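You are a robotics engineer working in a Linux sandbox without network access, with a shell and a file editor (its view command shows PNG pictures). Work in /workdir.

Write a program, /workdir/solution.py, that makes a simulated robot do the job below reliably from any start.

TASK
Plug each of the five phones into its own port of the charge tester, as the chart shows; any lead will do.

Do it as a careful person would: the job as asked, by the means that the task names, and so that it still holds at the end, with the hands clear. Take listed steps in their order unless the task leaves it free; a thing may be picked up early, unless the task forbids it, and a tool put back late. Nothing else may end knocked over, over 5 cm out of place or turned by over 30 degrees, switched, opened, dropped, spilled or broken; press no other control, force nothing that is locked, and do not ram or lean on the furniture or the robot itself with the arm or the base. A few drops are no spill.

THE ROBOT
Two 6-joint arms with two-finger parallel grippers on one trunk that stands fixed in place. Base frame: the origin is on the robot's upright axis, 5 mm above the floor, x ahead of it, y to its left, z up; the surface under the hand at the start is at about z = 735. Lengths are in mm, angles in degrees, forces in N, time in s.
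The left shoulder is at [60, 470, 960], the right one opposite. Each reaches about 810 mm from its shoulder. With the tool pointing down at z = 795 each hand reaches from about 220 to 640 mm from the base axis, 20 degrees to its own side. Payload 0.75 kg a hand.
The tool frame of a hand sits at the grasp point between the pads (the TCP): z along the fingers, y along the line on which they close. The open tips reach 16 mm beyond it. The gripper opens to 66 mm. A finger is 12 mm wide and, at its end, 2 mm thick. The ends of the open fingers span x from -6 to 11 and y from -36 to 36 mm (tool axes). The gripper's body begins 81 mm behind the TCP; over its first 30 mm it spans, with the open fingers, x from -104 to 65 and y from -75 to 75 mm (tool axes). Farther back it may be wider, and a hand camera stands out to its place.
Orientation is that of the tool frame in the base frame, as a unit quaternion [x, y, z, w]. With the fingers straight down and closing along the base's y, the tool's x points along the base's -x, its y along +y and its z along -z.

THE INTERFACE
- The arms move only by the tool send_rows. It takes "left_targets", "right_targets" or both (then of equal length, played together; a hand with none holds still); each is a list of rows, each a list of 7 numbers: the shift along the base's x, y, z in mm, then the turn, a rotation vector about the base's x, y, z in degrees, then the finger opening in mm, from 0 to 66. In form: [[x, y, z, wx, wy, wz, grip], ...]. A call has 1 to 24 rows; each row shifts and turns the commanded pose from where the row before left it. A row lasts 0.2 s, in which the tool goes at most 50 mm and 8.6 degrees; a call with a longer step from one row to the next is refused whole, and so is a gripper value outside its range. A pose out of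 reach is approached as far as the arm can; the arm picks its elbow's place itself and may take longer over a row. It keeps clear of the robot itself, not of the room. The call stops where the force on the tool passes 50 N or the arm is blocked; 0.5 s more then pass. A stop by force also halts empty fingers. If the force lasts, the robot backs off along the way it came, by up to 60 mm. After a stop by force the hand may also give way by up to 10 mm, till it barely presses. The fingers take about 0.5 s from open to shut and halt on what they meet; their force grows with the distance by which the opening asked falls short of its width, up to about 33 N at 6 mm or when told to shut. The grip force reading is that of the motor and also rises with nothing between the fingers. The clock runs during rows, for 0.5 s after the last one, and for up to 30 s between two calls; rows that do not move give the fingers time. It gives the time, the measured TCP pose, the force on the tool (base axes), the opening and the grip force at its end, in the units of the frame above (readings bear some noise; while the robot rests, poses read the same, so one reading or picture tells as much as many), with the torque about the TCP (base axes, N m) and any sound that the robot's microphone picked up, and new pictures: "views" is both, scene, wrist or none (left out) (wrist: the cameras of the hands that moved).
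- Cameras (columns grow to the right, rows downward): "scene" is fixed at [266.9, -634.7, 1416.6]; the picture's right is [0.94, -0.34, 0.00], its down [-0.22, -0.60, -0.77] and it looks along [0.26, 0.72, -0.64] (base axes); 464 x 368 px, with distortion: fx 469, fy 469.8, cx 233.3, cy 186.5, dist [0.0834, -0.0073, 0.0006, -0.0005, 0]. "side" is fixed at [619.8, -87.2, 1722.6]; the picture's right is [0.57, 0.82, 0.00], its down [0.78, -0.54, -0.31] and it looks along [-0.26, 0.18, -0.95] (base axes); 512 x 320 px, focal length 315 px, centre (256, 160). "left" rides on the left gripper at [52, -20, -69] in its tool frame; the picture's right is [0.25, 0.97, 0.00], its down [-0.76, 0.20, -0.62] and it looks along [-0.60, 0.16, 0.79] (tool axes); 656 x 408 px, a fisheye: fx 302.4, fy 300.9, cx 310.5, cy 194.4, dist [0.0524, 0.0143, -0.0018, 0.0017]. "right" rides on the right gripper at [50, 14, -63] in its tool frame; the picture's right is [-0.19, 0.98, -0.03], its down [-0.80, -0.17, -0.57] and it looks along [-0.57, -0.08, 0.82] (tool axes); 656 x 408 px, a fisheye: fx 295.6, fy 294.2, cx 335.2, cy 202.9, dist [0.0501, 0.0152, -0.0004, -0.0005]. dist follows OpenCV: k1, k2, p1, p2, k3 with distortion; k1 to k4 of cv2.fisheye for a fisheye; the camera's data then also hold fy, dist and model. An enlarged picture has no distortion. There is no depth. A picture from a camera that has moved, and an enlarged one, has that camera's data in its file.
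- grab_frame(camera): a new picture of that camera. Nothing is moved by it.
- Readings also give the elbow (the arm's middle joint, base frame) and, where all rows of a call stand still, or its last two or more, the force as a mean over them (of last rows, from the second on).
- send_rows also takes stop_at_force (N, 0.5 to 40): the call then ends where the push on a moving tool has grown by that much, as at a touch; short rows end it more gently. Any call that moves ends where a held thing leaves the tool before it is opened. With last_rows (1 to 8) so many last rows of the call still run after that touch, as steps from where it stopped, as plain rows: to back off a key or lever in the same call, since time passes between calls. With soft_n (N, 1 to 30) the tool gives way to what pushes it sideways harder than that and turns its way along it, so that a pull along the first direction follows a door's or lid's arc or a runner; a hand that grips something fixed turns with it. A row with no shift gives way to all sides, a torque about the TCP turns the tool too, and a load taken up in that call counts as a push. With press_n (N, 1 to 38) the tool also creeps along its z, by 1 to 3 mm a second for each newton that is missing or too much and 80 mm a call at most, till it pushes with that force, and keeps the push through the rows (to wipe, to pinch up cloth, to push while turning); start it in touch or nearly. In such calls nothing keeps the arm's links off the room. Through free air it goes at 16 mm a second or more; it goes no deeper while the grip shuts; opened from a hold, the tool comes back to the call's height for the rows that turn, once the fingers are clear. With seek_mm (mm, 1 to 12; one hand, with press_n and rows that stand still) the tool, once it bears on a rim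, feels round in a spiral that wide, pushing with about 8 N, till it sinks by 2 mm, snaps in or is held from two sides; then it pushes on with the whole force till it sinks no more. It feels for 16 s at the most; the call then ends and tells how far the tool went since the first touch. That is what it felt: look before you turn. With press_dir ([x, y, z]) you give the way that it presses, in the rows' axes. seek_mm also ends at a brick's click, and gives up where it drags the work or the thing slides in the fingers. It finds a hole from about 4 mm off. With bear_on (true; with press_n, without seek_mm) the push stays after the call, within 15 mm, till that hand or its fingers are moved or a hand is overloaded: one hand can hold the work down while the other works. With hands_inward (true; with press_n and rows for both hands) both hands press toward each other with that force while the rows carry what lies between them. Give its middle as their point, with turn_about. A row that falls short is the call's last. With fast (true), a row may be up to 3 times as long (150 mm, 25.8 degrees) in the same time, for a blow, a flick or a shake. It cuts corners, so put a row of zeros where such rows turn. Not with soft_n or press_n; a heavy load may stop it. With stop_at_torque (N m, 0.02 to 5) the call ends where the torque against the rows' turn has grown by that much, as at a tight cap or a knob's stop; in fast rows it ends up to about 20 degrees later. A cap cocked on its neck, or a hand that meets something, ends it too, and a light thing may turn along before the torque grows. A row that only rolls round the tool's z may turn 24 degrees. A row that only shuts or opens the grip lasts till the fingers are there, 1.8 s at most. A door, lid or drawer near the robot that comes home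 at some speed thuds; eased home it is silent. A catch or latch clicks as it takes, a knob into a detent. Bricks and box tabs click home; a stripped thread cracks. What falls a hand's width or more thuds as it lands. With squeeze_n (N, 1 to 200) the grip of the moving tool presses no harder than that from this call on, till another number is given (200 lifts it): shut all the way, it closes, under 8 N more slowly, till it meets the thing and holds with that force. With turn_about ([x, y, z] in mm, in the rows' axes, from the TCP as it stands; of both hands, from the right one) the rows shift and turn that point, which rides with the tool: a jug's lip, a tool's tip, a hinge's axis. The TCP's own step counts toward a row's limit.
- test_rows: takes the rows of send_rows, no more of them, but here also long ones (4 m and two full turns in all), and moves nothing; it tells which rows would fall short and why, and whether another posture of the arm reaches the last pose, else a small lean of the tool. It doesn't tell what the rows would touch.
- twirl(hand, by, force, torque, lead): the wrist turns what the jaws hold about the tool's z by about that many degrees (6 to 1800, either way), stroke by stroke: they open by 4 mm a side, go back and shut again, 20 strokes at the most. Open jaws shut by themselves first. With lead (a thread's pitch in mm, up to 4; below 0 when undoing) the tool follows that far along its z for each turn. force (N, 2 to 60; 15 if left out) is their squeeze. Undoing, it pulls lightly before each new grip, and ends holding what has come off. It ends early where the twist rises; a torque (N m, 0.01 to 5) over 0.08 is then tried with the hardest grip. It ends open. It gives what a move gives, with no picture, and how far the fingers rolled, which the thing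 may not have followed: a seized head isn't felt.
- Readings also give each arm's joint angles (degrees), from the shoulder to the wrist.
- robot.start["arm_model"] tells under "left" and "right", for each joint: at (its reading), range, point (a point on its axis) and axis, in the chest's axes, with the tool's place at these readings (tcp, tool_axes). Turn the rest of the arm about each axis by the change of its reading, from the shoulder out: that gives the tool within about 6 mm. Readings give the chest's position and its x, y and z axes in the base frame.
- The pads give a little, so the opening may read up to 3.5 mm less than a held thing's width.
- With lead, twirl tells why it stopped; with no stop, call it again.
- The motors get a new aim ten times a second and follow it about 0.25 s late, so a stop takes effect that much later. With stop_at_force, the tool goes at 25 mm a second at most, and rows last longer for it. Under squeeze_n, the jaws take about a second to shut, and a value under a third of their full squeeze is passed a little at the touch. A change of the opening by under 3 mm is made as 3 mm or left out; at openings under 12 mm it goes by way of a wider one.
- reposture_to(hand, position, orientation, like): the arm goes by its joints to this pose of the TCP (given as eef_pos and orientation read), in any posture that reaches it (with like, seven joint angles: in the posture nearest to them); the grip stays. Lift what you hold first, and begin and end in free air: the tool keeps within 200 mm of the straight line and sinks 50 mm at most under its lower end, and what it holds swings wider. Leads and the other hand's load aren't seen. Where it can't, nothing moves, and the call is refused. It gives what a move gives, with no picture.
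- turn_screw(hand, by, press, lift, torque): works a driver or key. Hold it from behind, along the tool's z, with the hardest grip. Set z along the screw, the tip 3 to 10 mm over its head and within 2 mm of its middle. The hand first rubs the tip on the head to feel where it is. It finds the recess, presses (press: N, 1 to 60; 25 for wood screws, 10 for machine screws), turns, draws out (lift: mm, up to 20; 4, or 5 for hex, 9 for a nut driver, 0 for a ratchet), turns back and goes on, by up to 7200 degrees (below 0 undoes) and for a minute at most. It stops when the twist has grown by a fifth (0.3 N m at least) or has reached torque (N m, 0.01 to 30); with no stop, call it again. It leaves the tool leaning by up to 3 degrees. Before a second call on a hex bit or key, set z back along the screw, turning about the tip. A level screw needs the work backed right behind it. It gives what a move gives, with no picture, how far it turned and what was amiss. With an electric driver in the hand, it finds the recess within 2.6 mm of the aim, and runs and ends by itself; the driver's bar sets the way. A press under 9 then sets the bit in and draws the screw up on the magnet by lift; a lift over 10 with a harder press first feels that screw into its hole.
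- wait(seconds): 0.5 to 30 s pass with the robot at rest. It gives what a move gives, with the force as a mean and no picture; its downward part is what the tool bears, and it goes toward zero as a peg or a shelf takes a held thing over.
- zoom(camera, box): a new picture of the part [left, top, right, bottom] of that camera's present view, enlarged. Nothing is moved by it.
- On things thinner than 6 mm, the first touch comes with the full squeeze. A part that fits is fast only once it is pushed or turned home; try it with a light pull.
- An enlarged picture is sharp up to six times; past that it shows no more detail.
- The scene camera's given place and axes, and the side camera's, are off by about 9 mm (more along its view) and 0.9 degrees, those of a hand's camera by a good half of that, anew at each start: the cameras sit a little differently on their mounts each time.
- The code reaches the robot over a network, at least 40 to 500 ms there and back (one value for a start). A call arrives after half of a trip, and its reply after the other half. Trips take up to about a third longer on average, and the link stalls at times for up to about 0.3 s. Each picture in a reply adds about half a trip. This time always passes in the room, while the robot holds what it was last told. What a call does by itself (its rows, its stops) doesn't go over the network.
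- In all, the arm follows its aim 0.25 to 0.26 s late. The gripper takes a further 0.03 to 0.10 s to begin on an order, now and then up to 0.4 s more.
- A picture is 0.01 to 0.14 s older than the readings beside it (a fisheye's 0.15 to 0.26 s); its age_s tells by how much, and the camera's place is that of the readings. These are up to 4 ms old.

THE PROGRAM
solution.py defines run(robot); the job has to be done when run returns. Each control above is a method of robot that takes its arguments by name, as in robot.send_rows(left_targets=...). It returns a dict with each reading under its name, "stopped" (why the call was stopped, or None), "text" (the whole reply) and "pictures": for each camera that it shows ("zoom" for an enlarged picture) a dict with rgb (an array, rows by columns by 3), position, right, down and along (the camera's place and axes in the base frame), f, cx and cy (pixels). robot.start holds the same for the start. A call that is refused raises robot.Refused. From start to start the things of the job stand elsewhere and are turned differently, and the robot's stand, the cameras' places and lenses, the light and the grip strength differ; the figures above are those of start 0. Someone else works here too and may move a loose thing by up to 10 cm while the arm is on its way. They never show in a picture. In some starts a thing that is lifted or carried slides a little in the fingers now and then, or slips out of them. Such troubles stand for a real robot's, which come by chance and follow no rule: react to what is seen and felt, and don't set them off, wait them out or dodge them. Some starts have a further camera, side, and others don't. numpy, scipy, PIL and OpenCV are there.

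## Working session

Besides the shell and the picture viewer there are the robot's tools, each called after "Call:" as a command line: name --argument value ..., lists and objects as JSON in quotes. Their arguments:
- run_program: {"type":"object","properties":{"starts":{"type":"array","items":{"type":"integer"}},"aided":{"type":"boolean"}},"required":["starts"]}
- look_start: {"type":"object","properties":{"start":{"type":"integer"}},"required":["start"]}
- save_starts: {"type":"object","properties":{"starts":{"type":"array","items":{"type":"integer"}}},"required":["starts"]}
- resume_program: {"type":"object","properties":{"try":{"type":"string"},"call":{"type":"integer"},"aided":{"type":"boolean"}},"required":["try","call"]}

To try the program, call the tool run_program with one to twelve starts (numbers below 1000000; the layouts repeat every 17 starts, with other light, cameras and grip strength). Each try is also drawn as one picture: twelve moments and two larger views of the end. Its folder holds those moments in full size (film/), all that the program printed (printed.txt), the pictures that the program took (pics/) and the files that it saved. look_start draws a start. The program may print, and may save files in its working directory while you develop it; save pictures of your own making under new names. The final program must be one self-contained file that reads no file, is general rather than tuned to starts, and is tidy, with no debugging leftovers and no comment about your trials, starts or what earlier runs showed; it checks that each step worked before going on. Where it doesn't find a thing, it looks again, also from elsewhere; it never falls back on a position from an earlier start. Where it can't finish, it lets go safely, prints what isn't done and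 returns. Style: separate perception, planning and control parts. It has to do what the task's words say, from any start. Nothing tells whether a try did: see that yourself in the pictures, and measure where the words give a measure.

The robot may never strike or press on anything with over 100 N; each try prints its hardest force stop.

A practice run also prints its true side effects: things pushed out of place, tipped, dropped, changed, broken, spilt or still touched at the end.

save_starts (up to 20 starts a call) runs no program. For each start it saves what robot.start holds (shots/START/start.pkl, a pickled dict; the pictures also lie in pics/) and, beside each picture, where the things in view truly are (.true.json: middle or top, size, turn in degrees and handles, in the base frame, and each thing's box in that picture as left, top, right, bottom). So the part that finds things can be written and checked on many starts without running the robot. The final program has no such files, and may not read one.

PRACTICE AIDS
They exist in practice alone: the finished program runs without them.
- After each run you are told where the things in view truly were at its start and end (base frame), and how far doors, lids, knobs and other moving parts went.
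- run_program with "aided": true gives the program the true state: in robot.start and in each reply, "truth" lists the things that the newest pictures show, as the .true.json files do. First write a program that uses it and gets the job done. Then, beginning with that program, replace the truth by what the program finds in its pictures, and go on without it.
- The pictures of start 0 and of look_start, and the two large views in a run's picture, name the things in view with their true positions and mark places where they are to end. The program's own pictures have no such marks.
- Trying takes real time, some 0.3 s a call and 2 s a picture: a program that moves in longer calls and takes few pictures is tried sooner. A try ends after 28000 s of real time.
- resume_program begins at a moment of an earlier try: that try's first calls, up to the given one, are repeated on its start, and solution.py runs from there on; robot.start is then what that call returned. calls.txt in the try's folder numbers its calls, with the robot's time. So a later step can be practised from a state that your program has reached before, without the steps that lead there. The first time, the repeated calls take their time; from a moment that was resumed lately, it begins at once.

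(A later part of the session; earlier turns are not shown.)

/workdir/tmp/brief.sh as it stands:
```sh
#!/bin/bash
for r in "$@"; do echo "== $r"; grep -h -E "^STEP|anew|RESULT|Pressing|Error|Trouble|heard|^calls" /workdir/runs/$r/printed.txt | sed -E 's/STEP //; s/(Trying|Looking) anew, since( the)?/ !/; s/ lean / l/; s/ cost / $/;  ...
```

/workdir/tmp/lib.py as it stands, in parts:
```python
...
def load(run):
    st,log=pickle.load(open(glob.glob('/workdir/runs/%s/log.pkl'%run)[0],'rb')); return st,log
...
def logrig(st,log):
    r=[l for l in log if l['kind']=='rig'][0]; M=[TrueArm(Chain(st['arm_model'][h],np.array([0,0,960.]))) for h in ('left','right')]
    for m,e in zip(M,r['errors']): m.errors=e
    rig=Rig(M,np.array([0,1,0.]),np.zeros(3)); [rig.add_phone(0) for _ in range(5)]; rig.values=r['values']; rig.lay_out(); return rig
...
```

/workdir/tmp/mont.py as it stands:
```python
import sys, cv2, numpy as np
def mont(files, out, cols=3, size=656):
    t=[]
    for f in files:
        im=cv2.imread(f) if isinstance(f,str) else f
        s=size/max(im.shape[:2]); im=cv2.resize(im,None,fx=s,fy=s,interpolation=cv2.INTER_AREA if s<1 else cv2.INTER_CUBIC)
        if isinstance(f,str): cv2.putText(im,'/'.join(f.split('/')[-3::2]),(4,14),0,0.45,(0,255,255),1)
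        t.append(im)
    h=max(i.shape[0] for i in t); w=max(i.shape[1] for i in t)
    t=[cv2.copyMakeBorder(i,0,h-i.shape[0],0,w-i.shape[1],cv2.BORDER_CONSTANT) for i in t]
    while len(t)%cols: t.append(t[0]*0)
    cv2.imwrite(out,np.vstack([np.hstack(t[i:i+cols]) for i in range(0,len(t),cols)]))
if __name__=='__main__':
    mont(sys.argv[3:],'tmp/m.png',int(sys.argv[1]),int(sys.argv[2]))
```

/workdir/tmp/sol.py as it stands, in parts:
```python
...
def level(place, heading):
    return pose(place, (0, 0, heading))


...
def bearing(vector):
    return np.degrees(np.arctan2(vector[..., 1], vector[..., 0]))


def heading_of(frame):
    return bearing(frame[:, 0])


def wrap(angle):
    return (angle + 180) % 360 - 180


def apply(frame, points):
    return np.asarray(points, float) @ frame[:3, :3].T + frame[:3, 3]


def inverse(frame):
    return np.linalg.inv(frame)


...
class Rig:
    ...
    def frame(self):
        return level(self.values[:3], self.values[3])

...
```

View /workdir/tmp/m1.png

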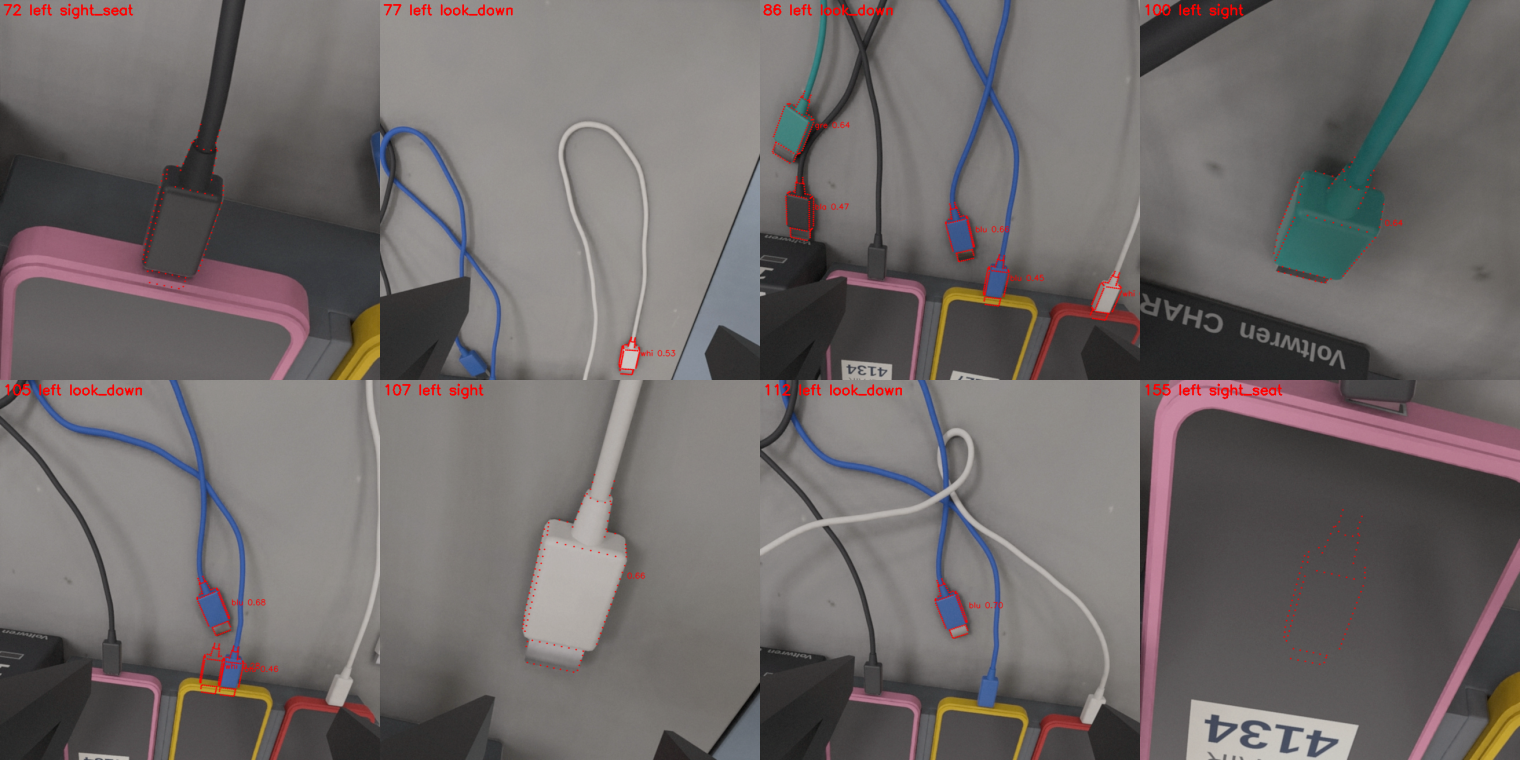

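View /workdir/tmp/m.png

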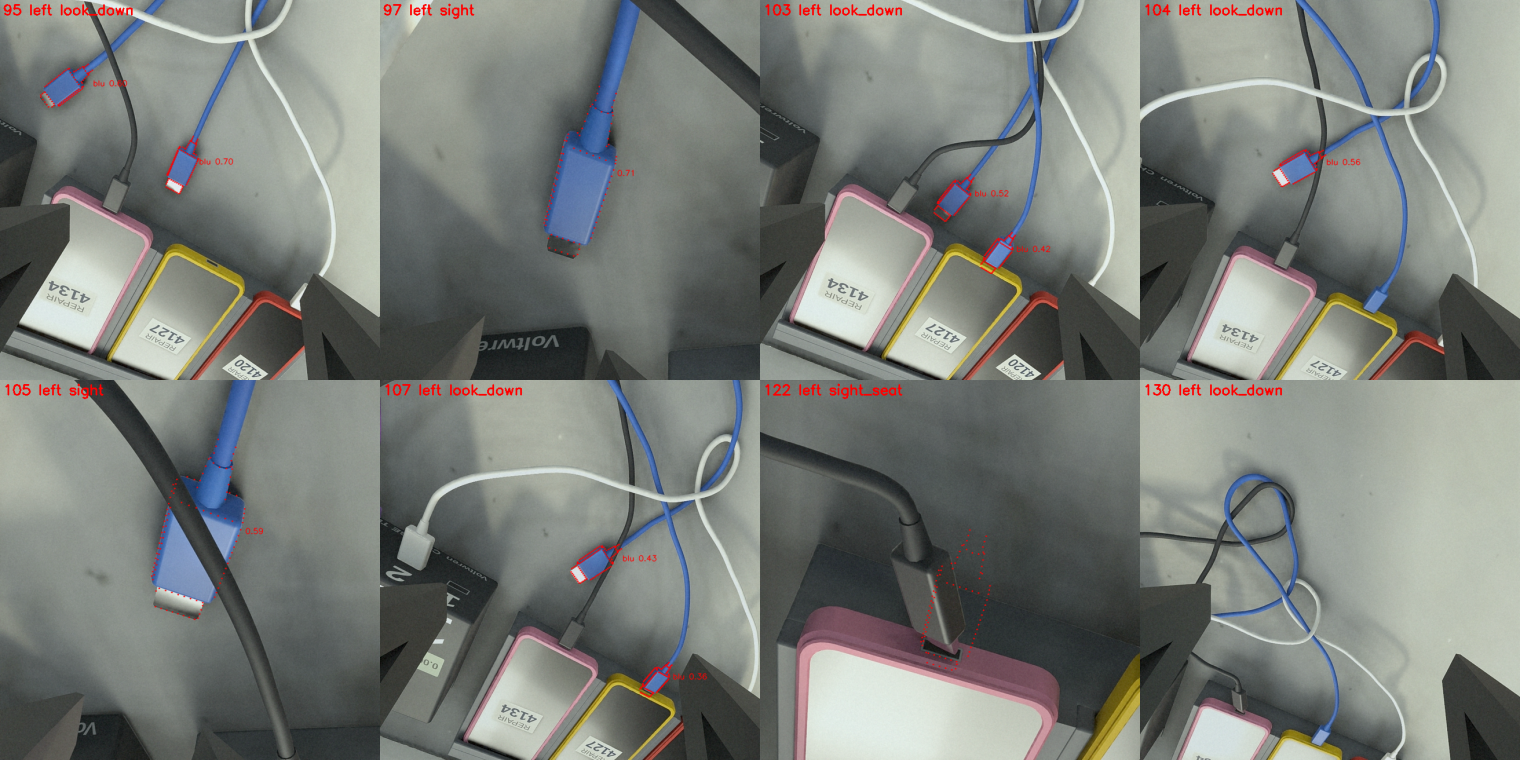

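```bash
cd /workdir/tmp && cat > t54.py <<'E'
from lib import *
import re
rows=[]
for d in sorted(glob.glob('/workdir/runs/02[01]_*')+glob.glob('/workdir/runs/01[89]_*')):
    run=d.split('/')[-1]
    try: st,log=load(run)
    except Exception: continue
    rig=logrig(st,log); S=[l for l in log if l['kind']=='step']; B=open(d+'/printed.txt').read().split('STEP ')[1:]; I=inverse(rig.frame)
    for l,n,b in zip(S,S[1:],B):
        m=re.match(r'(\d+) \S+ \S+ (\w+) (\w+) \S+ \((.*?)\) (\w) (\w+)@(\S+) .*REST\((.*?)\)',b)
        if not m or 'anew' in b or int(m[1])>28: continue
        a,c=[[p for p in x['plugs'] if (p['colour'],p['k'])==(m[2],m[3])] for x in (l,n)]
        if not c or c[0]['merit']<.36 or a[0]['merit']<.36: continue
        f=lambda p:np.r_[apply(I,p['frame'][:3,3])[:2],heading_of(I@p['frame'])]
        cord=apply(I,a[0]['cord'])[:,:2]; s=f(a[0]); piv=cord[np.linalg.norm(cord-s[:2],axis=1).argmax()]
        rows.append(dict(run=run,n=int(m[1]),part=m[6],at=float(m[7]),s=s,plan=np.array(eval(m[8]),float),e=f(c[0]),piv=piv,cord=cord,second=m[2] in l['leads'],k=m[3]))
pickle.dump(rows,open('moves.pkl','wb'))
for part in ('body','cord'):
    R=[r for r in rows if r['part']==part]; E=np.array([np.r_[np.linalg.norm((r['e']-r['plan'])[:2]),abs(wrap(r['e'][2]-r['plan'][2]))] for r in R])
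    print(part,len(R),np.percentile(E,[25,50,75,90],axis=0).T)
for r in rows:
    if r['part']=='cord':
        T=inverse(level((*r['s'][:2],0),r['s'][2])); g=lambda p:np.r_[apply(T,(*p[:2],0))[:2],wrap(p[2]-r['s'][2])].round().astype(int)
        print(r['run'][9:],r['n'],int(r['at']),'plan',g(r['plan']),'got',g(r['e']),'piv',apply(T,(*r['piv'],0))[:2].round().astype(int),'2nd'*r['second'])
E
python3 t54.py
```

```text
Traceback (most recent call last):
  File "/workdir/tmp/t54.py", line 8, in <module>
    rig=logrig(st,log); S=[l for l in log if l['kind']=='step']; B=open(d+'/printed.txt').read().split('STEP ')[1:]; I=inverse(rig.frame)
  File "/workdir/tmp/lib.py", line 36, in logrig
    r=[l for l in log if l['kind']=='rig'][0]; M=[TrueArm(Chain(st['arm_model'][h],np.array([0,0,960.]))) for h in ('left','right')]
      ~~~~~~~~~~~~~~~~~~~~~~~~~~~~~~~~~~~~^^^
IndexError: list index out of range
```

```bash
cd /workdir/tmp && sed -i 's/try: st,log=load(run)$/try: st,log=load(run); logrig(st,log)/' t54.py && python3 t54.py
```

```text
body 77 [[ 1.69  3.26  6.06  9.48]
 [ 1.61  3.23 11.1  24.  ]]
cord 72 [[13.83 23.73 33.81 41.24]
 [15.38 27.5  53.47 72.92]]
70 9 -43 plan [-29   2   0] got [-26 -15 -19] piv [-119  112] 2nd
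72 10 -44 plan [-59   3   1] got [-50  -9 -26] piv [-179   19] 2nd
72 12 -44 plan [-27  -2  15] got [ -1 -14 -13] piv [-180   10] 2nd
74 0 -42 plan [-19  -9  27] got [-15 -14  17] piv [-118 -117] 
74 1 -43 plan [-32 -12  33] got [-28 -38 -12] piv [-175   35] 
74 2 -43 plan [-27  -6  14] got [-26  -6   7] piv [-144  -93] 
74 19 -75 plan [-19  -3  17] got [-18 -16  -2] piv [-178   19] 2nd
76 15 -75 plan [-59  24 -34] got [-26  51  -3] piv [-179    6] 2nd
76 19 -44 plan [-55 -11  22] got [-64 -24 -13] piv [-120  -92] 
76 21 -43 plan [-30  -1   0] got [-18  -2  18] piv [-179   -9] 2nd
78 0 -43 plan [-62 -27  45] got [-65 -74 -39] piv [-134  105] 
80 6 -43 plan [-33 -11  34] got [-22 -49 -27] piv [-174   39] 2nd
80 7 -43 plan [-45 -18  39] got [-36 -62 -39] piv [-177    1] 2nd
81 0 -44 plan [-72  25 -24] got [-63  41  -2] piv [-174   44] 
81 1 -44 plan [-41  10 -18] got [-23  31  12] piv [-180   17] 
84 10 -75 plan [-73  11 -19] got [-60  37  14] piv [-177  -24] 
84 12 -123 plan [-50  29 -24] got [-51  17   4] piv [-135   76] 2nd
84 13 -96 plan [-44  41 -28] got [-32  17 -67] piv [-138   96] 2nd
84 14 -43 plan [-29  -1   0] got [-18  19  13] piv [-144  -74] 2nd
100 10 -108 plan [-53  26   0] got [-55   7  -9] piv [-106   60] 2nd
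86 0 -57 plan [-56   0 -18] got [-55  25   9] piv [-143  -93] 
86 10 -43 plan [-34  10 -34] got [-28  47  24] piv [-171  -38] 2nd
88 0 -42 plan [-29  -2   0] got [-29   5  12] piv [-118 -115] 
88 1 -44 plan [-33  12 -34] got [-26  36  -3] piv [-180   17] 
90 0 -43 plan [-28   3 -16] got [-20  13   0] piv [-174   31] 
92 16 -75 plan [-56  27 -34] got [-45  41 -15] piv [-172   42] 2nd
92 23 -39 plan [-28   7   1] got [-26  -1  -2] piv [-77 122] 2nd
95 0 -43 plan [-46 -16  40] got [-52 -61 -35] piv [-127  111] 
95 7 -77 plan [-46 -29  15] got [-15 -36   6] piv [-161  -26] 2nd
96 2 -43 plan [-59 -33  45] got [-48 -68 -33] piv [-172  -37] 2nd
96 13 -43 plan [-22   5 -26] got [-24  23  21] piv [-113   96] 2nd
97 5 -43 plan [-33 -11  34] got [-15 -39 -22] piv [-176   33] 2nd
97 6 -43 plan [-45 -19  39] got [-26 -59 -36] piv [-177    2] 2nd
97 14 -43 plan [-29   0  -1] got [-31   2  -1] piv [-180    1] 2nd
97 15 -43 plan [-44  20 -40] got [-41  60  47] piv [-177   19] 2nd
98 2 -44 plan [-72  26 -25] got [-59  50  17] piv [-179   12] 2nd
98 3 -44 plan [-43  23 -39] got [-27  58  34] piv [-177  -18] 2nd
101 10 -43 plan [-41  -9  19] got [-39 -23 -12] piv [-179   10] 
101 12 -43 plan [-57 -35  45] got [-37 -61 -22] piv [-148  -74] 2nd
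105 0 -42 plan [-29  -3   1] got [-28   5  10] piv [-121 -114] 
105 1 -44 plan [-33  11 -34] got [-28  36  -2] piv [-173   39] 
105 5 -44 plan [-32 -13  33] got [-28 -37  -6] piv [-180    3] 2nd
105 6 -44 plan [-26   3 -15] got [-30  13  -5] piv [-175  -28] 2nd
105 13 -76 plan [-72  16 -19] got [-59  47   8] piv [-178  -16] 2nd
105 16 -86 plan [-26 -17  20] got [-9 -6 18] piv [ -85 -106] 2nd
106 6 -43 plan [-45  20 -39] got [-24  50  15] piv [-176  -29] 
106 8 -44 plan [-44 -20  40] got [-45 -36 -24] piv [-156  -64] 2nd
106 14 -82 plan [-69  25 -18] got [-67  39 -30] piv [-176   33] 2nd
108 0 -43 plan [-20  -8  25] got [-15 -15  11] piv [-134 -105] 
108 1 -43 plan [-44 -20  39] got [-33 -53 -19] piv [-171   38] 
108 2 -43 plan [-26  -7  14] got [-25  -9   6] piv [-151  -86] 
108 9 -43 plan [-29   0   1] got [-13  -3 -22] piv [-178   17] 2nd
108 12 -43 plan [-26  -6  14] got [-17 -12 -10] piv [-161  -71] 2nd
109 11 -59 plan [-58  30 -40] got [-47  76  35] piv [-161   63] 2nd
111 3 -59 plan [-41   5 -15] got [-39  29  10] piv [-127  -93] 
111 11 -43 plan [-33  10 -34] got [-30  41  20] piv [-168    7] 
111 12 -41 plan [-30  20 -35] got [-14  44   5] piv [-162   71] 
112 0 -42 plan [-22  -3  25] got [-18 -38 -38] piv [-59 134] 
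112 1 -44 plan [-20  -7  25] got [-15 -22   0] piv [-176  -31] 
112 2 -43 plan [-45 -17  39] got [-53 -58 -33] piv [-133  105] 
112 3 -43 plan [-73  22 -25] got [-67  37   5] piv [-178   17] 
112 5 -43 plan [-59   3  -1] got [-61  -1  -3] piv [-169   53] 
112 17 -43 plan [-34 -10  34] got [-35 -37  -7] piv [-173   41] 2nd
115 0 -44 plan [-71  24 -24] got [-66  39  -1] piv [-174   42] 
115 1 -44 plan [-40  10 -18] got [-38  23   3] piv [-177   -7] 
115 4 -44 plan [-43  22 -40] got [-30  54  22] piv [-173  -30] 2nd
116 24 -83 plan [-58 -20  33] got [-25  -2  16] piv [-162  -54] 2nd
116 25 -67 plan [-58 -25  38] got [-90  35  47] piv [-125  -69] 2nd
117 6 -42 plan [-26   8 -16] got [-15   8 -11] piv [-156   80] 2nd
117 10 -69 plan [-36  18 -14] got [-26  27  -9] piv [-162    0] 2nd
117 12 -43 plan [-27   0  14] got [-22  -8  -6] piv [-147  -38] 2nd
117 20 -135 plan [-69 -23  13] got [-46 -23 -13] piv [-134  -45] 2nd
```

```bash
cd /workdir/tmp && cat > t55.py <<'E'
from lib import *
rows=pickle.load(open('moves.pkl','rb')); D=[]
for r in rows:
    if r['part']!='cord': continue
    s=r['s']; T=inverse(level((*s[:2],0),s[2])); c=apply(T,np.c_[r['cord'],np.zeros(len(r['cord']))]); plan=np.r_[apply(T,(*r['plan'][:2],0))[:2],wrap(r['plan'][2]-s[2])]
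    best=None
    for i in range(3,20):
        if abs(c[i,0]-r['at'])>2: continue
        grip=c[i]; length=np.linalg.norm(grip)
        for turn,way in itertools.product((0,-30,30,-55,55),(30,45,60,80)):
            h=bearing(-grip)+turn; shift=apply(level((0,0,0),h),(-way,0,0)); lag=2*np.degrees(np.arctan(np.tan(np.radians(turn)/2)*np.exp(-way/length)))
            p=apply(level(grip+shift,h-lag),(length,0,0)); e=np.linalg.norm(np.r_[p[:2],turn-lag]-plan)
            if best is None or e<best[0]: best=(e,shift[:2],length)
    if best and best[0]<5:
        got=np.r_[apply(T,(*r['e'][:2],0))[:2],wrap(r['e'][2]-s[2])]; piv=apply(T,(*r['piv'],0))[:2]
        D.append(np.r_[best[1],best[2],got,piv])
D=np.array(D); print(len(D))
for name,S in (('near',D[:,2]<62),('far',D[:,2]>=62)):
    d=D[S]; sh,got,piv=d[:,:2],d[:,3:6],d[:,6:8]
    swing=wrap(bearing(sh-piv)-bearing(-piv)); off=bearing(-piv)
    for j,X in ((0,np.c_[sh[:,0],abs(sh[:,1])]),(1,np.c_[sh[:,1],off]),(2,np.c_[swing,off])):
        w=np.linalg.lstsq(X,got[:,j],rcond=None)[0]; print(name,len(d),j,w,'res',np.percentile(abs(X@w-got[:,j]),[50,90]))
R=[r for r in rows if r['part']=='body']
X=np.array([[wrap(r['plan'][2]-bearing(r['plan'][:2]-r['piv'])),wrap(r['s'][2]-bearing(r['s'][:2]-r['piv'])),wrap(bearing(r['plan'][:2]-r['piv'])-bearing(r['s'][:2]-r['piv']))] for r in R]); y=np.array([wrap(r['e'][2]-bearing(r['plan'][:2]-r['piv'])) for r in R])
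ext=np.array([np.linalg.norm(r['plan'][:2]-r['piv'])-np.linalg.norm(r['s'][:2]-r['piv']) for r in R])
for S in (ext<60,ext>=60):
    w=np.linalg.lstsq(X[S],y[S],rcond=None)[0]; print('body',S.sum(),w,np.percentile(abs(X[S]@w-y[S]),[50,90]),np.percentile(abs(X[S,0]-y[S]),[50,90]))
for r,x,b,e in zip(R,X,y,ext):
    if abs(x[0]-b)>14: print(r['run'][9:],r['n'],r['k'],r['second'],r['s'].round(),r['plan'],r['e'].round(),x.round(),round(e))
E
python3 t55.py
```

```text
72
near 57 0 [ 0.88 -0.1 ] res [ 3.27 12.65]
near 57 1 [1.08 0.26] res [3.56 7.75]
near 57 2 [1.12 0.12] res [ 9.48 18.34]
far 15 0 [ 0.7  -0.25] res [ 9.37 22.89]
far 15 1 [0.64 0.9 ] res [10.18 23.94]
far 15 2 [-0.17  0.64] res [ 9.25 28.01]
body 66 [0.45 0.36 0.12] [ 4.02 13.29] [ 2.62 24.17]
body 11 [0.36 0.47 0.02] [ 7.61 15.03] [11.1  22.41]
70 5 wide True [-73. -35. -19.] [ -92. -171.  -56.] [ -98. -178.  -72.] [ 14.  27. -23.] 108
84 9 wide False [ -7. 205.   8.] [-63. 322.  48.] [-65. 319.  73.] [ 1.  2. 42.] 2
92 17 wide True [ -74. -183.   26.] [-134.  -51.   44.] [-133.  -53.   67.] [-21.  -1.  38.] 57
96 8 wide True [-66. 177. -49.] [-190.   69.  -73.] [-195.   82.  -95.] [ 24.   6. -42.] 80
96 12 slim True [-63.  23.  45.] [-92.  33.  32.] [-87.  37.  57.] [19. 39.  6.] -27
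99 13 slim False [-119. -144.  -48.] [-64. 104.  13.] [-71. 113.  38.] [-20.  -0.  81.] 32
109 12 wide True [-113. -151.   84.] [-134.  -38.   69.] [-138.  -50.   91.] [-11.  19.  15.] 102
110 7 wide True [-63. 128.   8.] [-50. 176.   2.] [-55. 178.  18.] [24. 47. 17.] -13
111 10 wide False [-124.  114.   70.] [-148.  141.   48.] [-154.  144.   80.] [-7. 27. 12.] 5
112 13 slim False [-118.  131.   34.] [-133.  177.   25.] [-128.  178.   42.] [-16.   7.  14.] 13
116 4 slim False [ -59. -107.  -41.] [-91. 152.  32.] [-90. 153.  48.] [-22.  -4.  91.] 7
116 10 slim False [-113.   96.   73.] [-105.  152.   55.] [-113.  151.   75.] [-20.   0.   2.] 56
116 11 wide True [-38. 164. -42.] [-64. 320.  24.] [-69. 320.  55.] [-12. -23.  54.] -2
116 20 wide True [-70. 314.  51.] [-119.  344.   52.] [-105.  344.   84.] [-22.  -4.  18.] 7
116 26 wide True [-63. 183. -37.] [-92.  20. -49.] [-100.   33.  -81.] [ 10. -21. -44.] 82
116 27 wide True [-100.   33.  -81.] [-78.  20. -57.] [-84.  22. -74.] [22.  3.  6.] 16
116 28 wide True [-84.  22. -74.] [-64.  20. -50.] [-73.  22. -70.] [23.  5.  6.] 7
117 9 wide False [-47.  51.   7.] [-50. -64. -28.] [-59. -61. -67.] [  3.   4. -34.] 26
```

```bash
cd /workdir && W=80 tmp/brief.sh 021_start108 021_start111 021_start112 021_start115 | grep -v -E "^calls|RESULT" | sed -E 's/ v[0-9]+//'
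```

```text
== 021_start108
0 white-w.52 (-40,345,-20) l cord@-43 l12 $-0.2>(-62,345,4)
1 black-w.60 (-91,70,-27) l cord@-43 l12 $0.1>(-140,73,11)
2 white-w.56 (-59,336,-10) l cord@-43 l0 $0.4>(-87,335,4)
3 green-s.58 (-32,-65,-27) r b l28 $1.3>ph5
4 green-w.64 (-39,22,16) r b l28 $1.4>p5
5 white-s.51 (-9,190,-5) l b l28 [16.  7.] $1.7>ph2
6 blue-s.63 (-39,122,-33) l b l28 $0.5>ph1
7 white-w.52 (-67,349,-8) l body@0 l34 $2.2>(-50,332,0)
8 white-w.58 (-47,330,-8) l b l22 $3.4>(-64,344,10)
 ! left  1 (left hand): the force on the tool passed its limit at 50 N (the read
9 blue-w.61 (-8,164,-7) l cord@-43 l12 $4.0>(-37,169,-7)
10 blue-w.62 (-21,163,-30) l b l22 $2.5>p1
11 black-s.50 (-159,24,-37) l b l28 [ 5. 16.] $2.3>ph4
12 white-w.55 (-42,336,-9) l cord@-43 l25 $3.6>(-69,335,4)
13 black-w.58 (-149,37,-47) r b l28 $1.6>p4
14 purple-w.61 (-60,-185,35) r b l22 $4.0>(-78,-171,35)
15 purple-s.57 (-37,-308,-14) r b l28 [16.  3.] $2.7>ph3
16 purple-w.62 (-58,-157,25) r body@-7 l22 [13. 16.] $1.8>p3
17 white-w.51 (-59,329,-19) l body@-7 l10 $4.3>(-78,344,6)
18 white-w.53 (-73,349,-2) l body@0 l40 $8.6>p2
== 021_start111
0 purple-s.58 (-48,-253,-6) r b l28 $0.2>ph3
1 white-w.41 (-153,242,-31) l cord@-83 l0 $0.7>(-192,291,-64)
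2 blue-s.58 (-70,48,-64) l b l28 $0.9>ph1
3 white-w.41 (-170,306,-53) l cord@-59 l12 $1.4>(-191,342,-69)
4 white-s.52 (-126,277,-39) l b l16 $1.0>ph2
5 purple-w.64 (-63,-151,17) r b l22 $3.2>(-50,-170,13)
6 green-s.64 (-105,-128,-9) r b l28 $1.4>ph5
7 black-s.55 (-112,-15,4) r body@-7 l22 [16.  7.] $0.9>(-106,33,3)
8 green-w.68 (-52,5,5) r b l28 $1.6>p5
9 purple-w.68 (-48,-169,13) r b l28 $2.1>p3
10 black-w.67 (-124,113,70) l b l22 $7.3>(-148,141,48)
11 black-s.56 (-78,25,32) r cord@-43 l12 $4.2>(-112,16,-1)
12 black-w.65 (-154,143,81) l cord@-41 l12 $7.2>(-178,117,47)
13 blue-w.63 (-19,141,-28) l b l34 $3.4>p1
14 black-s.58 (-126,44,52) r b l10 $1.0>(-162,93,53)
15 black-s.64 (-160,91,62) l b l28 $0.6>ph4
 P ph 4 home.
16 black-w.53 (-200,138,82) r b l28 $2.1>p4
17 white-w.48 (-127,387,35) l body@-7 l45 [ 8. 16.] $4.0>p2
== 021_start112
0 white-w.44 (-117,236,15) l cord@-42 l12 $-0.6>(-138,228,40)
1 blue-w.67 (-44,176,2) l cord@-44 l12 $-0.1>(-64,169,28)
2 white-w.48 (-123,195,-22) l cord@-43 l0 $0.8>(-172,197,17)
3 blue-s.54 (-45,129,27) r cord@-43 l12 $0.4>(-121,116,2)
4 white-s.44 (-86,220,-55) l b l28 $0.7>ph2
5 purple-s.59 (-12,-143,27) r cord@-43 l12 $-0.6>(-66,-168,27)
6 purple-s.55 (-66,-172,24) r b l16 $0.3>ph3
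7 black-s.55 (-83,8,19) r b l28 [15. 16.] $2.9>ph4
8 purple-w.61 (-42,-127,9) r b l22 $3.8>(-50,-182,-17)
9 green-s.61 (-44,-82,17) r b l28 $2.8>ph5
10 green-w.61 (-51,-37,7) r b l28 $1.2>p5
11 purple-w.65 (-40,-183,-11) r b l28 $1.9>p3
12 black-w.60 (-86,33,-35) r b l28 $3.4>p4
13 blue-s.62 (-117,131,34) r body@-7 l22 [ 7. 16.] $1.2>(-133,177,25)
14 blue-s.60 (-127,178,42) l b l28 $4.6>ph1
15 blue-w.63 (-82,142,17) r b l28 $8.2>p1
16 white-w.46 (-180,163,-84) r body@0 l10 [ 2. 16.] $11.4>(-92,33,-50)
 ! a finger did not get down beside the white wide plug.
17 white-w.56 (-178,159,-85) l cord@-43 l25 $11.8>(-191,192,-52)
18 white-w.57 (-218,191,-92) l b l34 $4.6>(-92,33,-49)
19 white-w.57 (-91,33,-53) r b l28 $1.2>p2
== 021_start115
0 purple-w.63 (-12,-153,14) r cord@-44 l12 $0.2>(-88,-148,-10)
1 purple-w.56 (-86,-132,13) r cord@-44 l0 $-0.3>(-128,-132,-5)
2 purple-s.55 (-33,-185,5) r b l28 $0.2>ph3
3 blue-w.65 (-58,190,25) l body@0 l22 [13. 16.] $3.5>(-134,261,60)
4 purple-w.56 (-124,-111,45) r cord@-44 l25 $2.5>(-171,-127,6)
5 green-s.58 (-94,-21,0) r b l40 $1.2>ph5
6 green-w.59 (-53,15,14) l b l28 $1.7>p5
7 purple-w.48 (-184,-95,68) l b l16 [ 2. 16.] $5.3>p3
 ! fingers closed to 17.4 mm on the purple wide plug.
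8 black-w.52 (-55,93,-23) l b l22 $5.9>(-49,69,-29)
9 blue-s.60 (-37,151,22) l b l28 $2.7>ph4
10 white-s.44 (-39,280,42) l b l22 $1.7>ph2
 ! white slim plug has slipped in the fingers.
11 white-s.41 (-57,271,57) l b l16 $0.7>ph2
 ! left  1 (left hand): the force on the tool passed its limit at 51 N (the read
12 white-s.42 (-48,255,58) l b l22 $1.7>ph2
13 black-s.56 (-77,51,-20) l b l28 [11. 16.] $3.5>ph1
14 black-w.54 (-51,65,-23) l b l28 $3.4>p1
15 white-w.46 (-74,315,41) l b l28 $2.4>p2
16 blue-w.63 (-132,288,66) l b l28 $2.7>p4
17 purple-w.49 (-177,-98,66) l b l16 [ 2. 16.] $8.8>p3
```

```bash
cd /workdir && for s in 101 108 115; do grep -B3 -A1 "passed its limit" runs/021_start$s/printed.txt | cut -c1-250; echo; done
```

```text
   held 110 q 0.46/7 [ 1.56 -0.22 -0.27  0.63 -0.03 -0.58] ('wide', [475.0, -10.0, 778.0], -14.0, 91)
   mouth 110 True [0.   0.07 0.15]
   touch aim [-0.  0.] (-5.2 6.8 -1.0) (-1.6 3.8 -1.0) (0.1 2.9 -2.0)
   [call 514] ['stopped in row 5 (left hand): the force on the tool passed its limit at 50 N (the readings are from after the stop); the commanded pose is now the measured one']
   press False 3N(0.3 1.4 -2.5) 8N(0.5 1.0 -2.5) 11N(4.8 -0.7 -1.0) 13N(6.1 -1.2 -0.9) 13N(6.5 -1.1 -0.8) (6.7 -0.9 -0.9)
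--
   seat 123 the phone for port 1 [-19.98  -0.35   0.13   0.15  -0.86   2.44] False
Pressing the plug in the phone for port 1 home.
   width 10.5 excess 0.02
   [call 596] ['stopped in row 5 (left hand): the force on the tool passed its limit at 54 N (the readings are from after the stop); the commanded pose is now the measured one']
   press False 3N(-8.4 0.1 1.9) 3N(-2.5 -0.7 2.7) 3N(3.1 0.0 2.8) 3N(6.4 -0.4 0.3) 3N(6.7 -0.5 0.2) 8N(7.0 -0.8 0.1) 13N(7.4 -0.8 -0.3) (6.8 -0.6 0.3)
--
   seat 125 the phone for port 2 [-0.74 -0.18  0.18  0.67 -0.51  5.68] False
Pressing the plug in the phone for port 2 home.
   width 10.5 excess 0.02
   [call 617] ['stopped in row 6 (left hand): the force on the tool passed its limit at 50 N (the readings are from after the stop); the commanded pose is now the measured one']
   press False 3N(5.6 -0.5 -0.3) 8N(6.8 -0.4 -0.2) 8N(6.9 -0.5 -0.3) 13N(7.2 -0.6 -0.4) (6.7 -0.4 -0.2)

   lying 70 q 0.69/1 [ 0.54 -0.39  0.14 -0.23  0.24 -0.19]
   lying 71 q 0.67/1 [-0.14  0.03  0.11  0.09  0.69  0.11]
   landed 0.4 miss [ 0.38 -0.17] plug z 0.3
   [call 282] ['stopped in row 1 (left hand): the force on the tool passed its limit at 50 N (the readings are from after the stop); the commanded pose is now the measured one']
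   width 14.7 excess -0.14
Trying anew, since the left arm was stopped in row 1 (left hand): the force on the tool passed its limit at 50 N (the readings are from after the stop); the commanded pose is now the measured one.
  top 72 whi-w:0.57

   held 91 q 0.49/7 [ 2.26 -0.2  -0.42 -0.29 -6.42 -1.28] ('slim', [470.0, 394.0, 778.0], 4.0, 92)
   mouth 91 True [-0.   -0.07 -0.31]
   touch aim [-0.  0.] (-7.5 -0.3 0.3) (-2.7 -0.5 0.9) (1.2 1.1 -0.5)
   [call 394] ['stopped in row 6 (left hand): the force on the tool passed its limit at 53 N (the readings are from after the stop); the commanded pose is now the measured one']
   press False 3N(1.5 0.7 -0.7) 8N(1.7 0.6 -0.7) 13N(2.1 0.5 -1.1) (1.5 0.8 -1.8)
   held 92 q 0.54/7 [-0.32  0.08 -0.32 -0.14  1.25  0.18] ('slim', [468.0, 392.0, 777.0], 5.0, 86)
   mouth 92 True [ 0.66 -0.   -0.29]
   touch aim [-0.2 -0. ] (-9.2 0.1 -1.8) (-3.8 -0.2 -0.8) (0.6 0.8 -0.8)
   [call 407] ['stopped in row 6 (left hand): the force on the tool passed its limit at 53 N (the readings are from after the stop); the commanded pose is now the measured one']
   press False 3N(0.6 0.6 -1.4) 8N(0.9 0.2 -2.0) 13N(0.9 -0.0 -2.2) (0.7 -0.7 -2.7)
--
   held 95 q 0.49/7 [-0.13 -0.09  0.26 -0.29 -0.08  0.06] ('slim', [469.0, 392.0, 775.0], 5.0, 86)
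   mouth 95 False [0. 0. 0.]
   touch aim [-0.   0.4] (-8.1 -1.2 0.6) (-3.7 1.4 -0.7) (0.4 1.4 0.3)
   [call 447] ['stopped in row 1 (left hand): the force on the tool passed its limit at 51 N (the readings are from after the stop); the commanded pose is now the measured one']
   press None 3N(0.7 1.1 -0.1) 8N(0.8 1.0 -0.6) 13N(1.2 0.7 -0.9) 16N(1.3 0.6 -1.1)
Trying anew, since the left arm was stopped in row 1 (left hand): the force on the tool passed its limit at 51 N (the readings are from after the stop); the commanded pose is now the measured one.
   seat 96 the phone for port 2 None False
```

```bash
cd /workdir/tmp && cat > t56.py <<'E'
from lib import *
D=[]
for d in sorted(glob.glob('/workdir/runs/021_*')):
    run=d.split('/')[-1]; st,log=load(run)
    S=[l for l in log if l['kind']=='send']
    F=np.array([np.linalg.norm(l['F']) for l in S if not l['ins']]); print(run,np.percentile(F,[50,90,99,100]).round(),end=' ')
    for l in S:
        if not l['ins']: D.append(np.r_[l['q'],l['F'],np.linalg.norm(l['F'])])
        if (run[9:],l['call']) in (('108',281),('108',282),('115',390),('115',391),('115',393),('115',394),('101',617),('101',613)): print('\n   ',l['call'],l['q'].round(),l['F'],l['M'],end='')
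    print()
D=np.array(D)
for j in (1,2,4):
    e=np.percentile(D[:,j],[0,2,10,30,70,90,98,100]); print(j,[(int(a),int(np.percentile(D[(D[:,j]>=a)&(D[:,j]<=b),-1],90))) for a,b in zip(e,e[1:])])
E
python3 t56.py
```

```text
021_start101 [ 6. 11. 15. 31.] 
    613 [ 30.  37.  91. -13.  26.  29.] [-18.7, 10.5, 7.3] [-0.11, -0.04, 0.02]
    617 [ 29.  37.  91. -13.  26.  29.] [-3.9, 1.1, 6.8] [0.1, 0.02, -0.03]
021_start104 [ 6. 11. 14. 18.] 
021_start105 [ 6. 10. 15. 18.] 
021_start106 [ 6. 11. 14. 17.] 
021_start108 [ 6. 13. 19. 26.] 
    281 [ 32.  29. 118. -40.  15.  65.] [-7.3, 1.5, 9.2] [0.15, 0.16, 0.15]
    282 [ 31.  29. 118. -40.  15.  64.] [-1.5, 0.8, 4.9] [0.13, 0.04, 0.06]
021_start109 [ 6. 12. 18. 20.] 
021_start110 [ 6. 11. 17. 18.] 
021_start111 [ 6. 12. 16. 23.] 
021_start112 [ 6. 12. 14. 16.] 
021_start115 [ 5. 11. 14. 16.] 
    390 [  9.  26. 110.  -2.  33.  16.] [-5.8, 0.2, 1.2] [-0.02, -0.18, -0.05]
    391 [  9.  26. 110.  -2.  33.  16.] [-12.5, 0.1, 4.3] [-0.07, 0.22, 0.03]
    393 [  9.  26. 110.  -2.  33.  16.] [-38.2, 2.1, 12.2] [-0.09, 0.38, 0.12]
    394 [  9.  26. 110.  -2.  33.  16.] [-1.7, -0.6, -0.1] [0.05, 0.04, 0.01]
021_start116 [ 6. 13. 16. 18.] 
021_start117 [ 6. 11. 15. 18.] 
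1 [(-17, 6), (-12, 6), (-2, 7), (23, 10), (42, 13), (53, 13), (62, 13)]
2 [(14, 14), (35, 14), (47, 12), (72, 9), (106, 7), (116, 7), (127, 7)]
4 [(9, 10), (17, 9), (26, 9), (40, 10), (69, 11), (85, 13), (95, 14)]
```

```bash
cd /workdir/tmp && cat > t57.py <<'E'
from lib import *
import re
D=[]
for d in sorted(glob.glob('/workdir/runs/021_*')):
    run=d.split('/')[-1]; st,log=load(run); rig=logrig(st,log)
    P=re.findall(r'   press \w+ (.*)',open(d+'/printed.txt').read())
    G=[list(g) for k,g in itertools.groupby([l for l in log if l['kind']=='send'],key=lambda l:l['ins']) if k]
    if len(P)!=len(G): print(run,len(P),len(G)); continue
    for p,g in zip(P,G):
        T=re.findall(r'(\d+)N\((\S+)',p)
        if not p.split(' (')[-1][0] in '-0123456789' or len(g)<len(T)+1: continue
        last=-9
        for (f,x),l in zip(T,g[-len(T)-1:-1]):
            if float(x)-last<1: D.append((int(f),abs(l['q'][0]),-np.array(l['F'])@rig.frame[:3,0],np.linalg.norm(l['F']),*(l['aim']-l['q'])))
            last=float(x)
D=np.array(D)
for a,b in((0,15),(15,30),(30,40),(40,60)):
    print(a,b,[(f,len(s),s[:,2].mean().round(),s[:,3].mean().round(),s[:,3].max().round()) for f in (3,8,13,18,23,28) for s in [D[(D[:,0]==f)&(D[:,1]>=a)&(D[:,1]<b)]] if len(s)])
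E
python3 t57.py | sed 's/np.float64//g; s/(\([0-9]*\)\.0)/\1/g'
```

```text
0 15 [(3, 4, 12, 13, 16), (8, 7, 28, 30, 40), (13, 6, 25, 27, 41)]
15 30 [(3, 12, 13, 14, 20), (8, 7, 21, 22, 42), (13, 2, 18, 22, 35), (18, 1, 40, 43, 43)]
30 40 [(3, 20, 12, 14, 26), (8, 17, 19, 21, 38), (13, 9, 25, 27, 44), (18, 6, 32, 34, 46), (23, 2, 34, 35, 43), (28, 1, 32, 32, 32)]
40 60 [(3, 57, 11, 14, 23), (8, 64, 16, 19, 30), (13, 25, 21, 23, 35), (18, 11, 31, 34, 42), (23, 7, 33, 35, 41), (28, 1, 17, 18, 18)]
```

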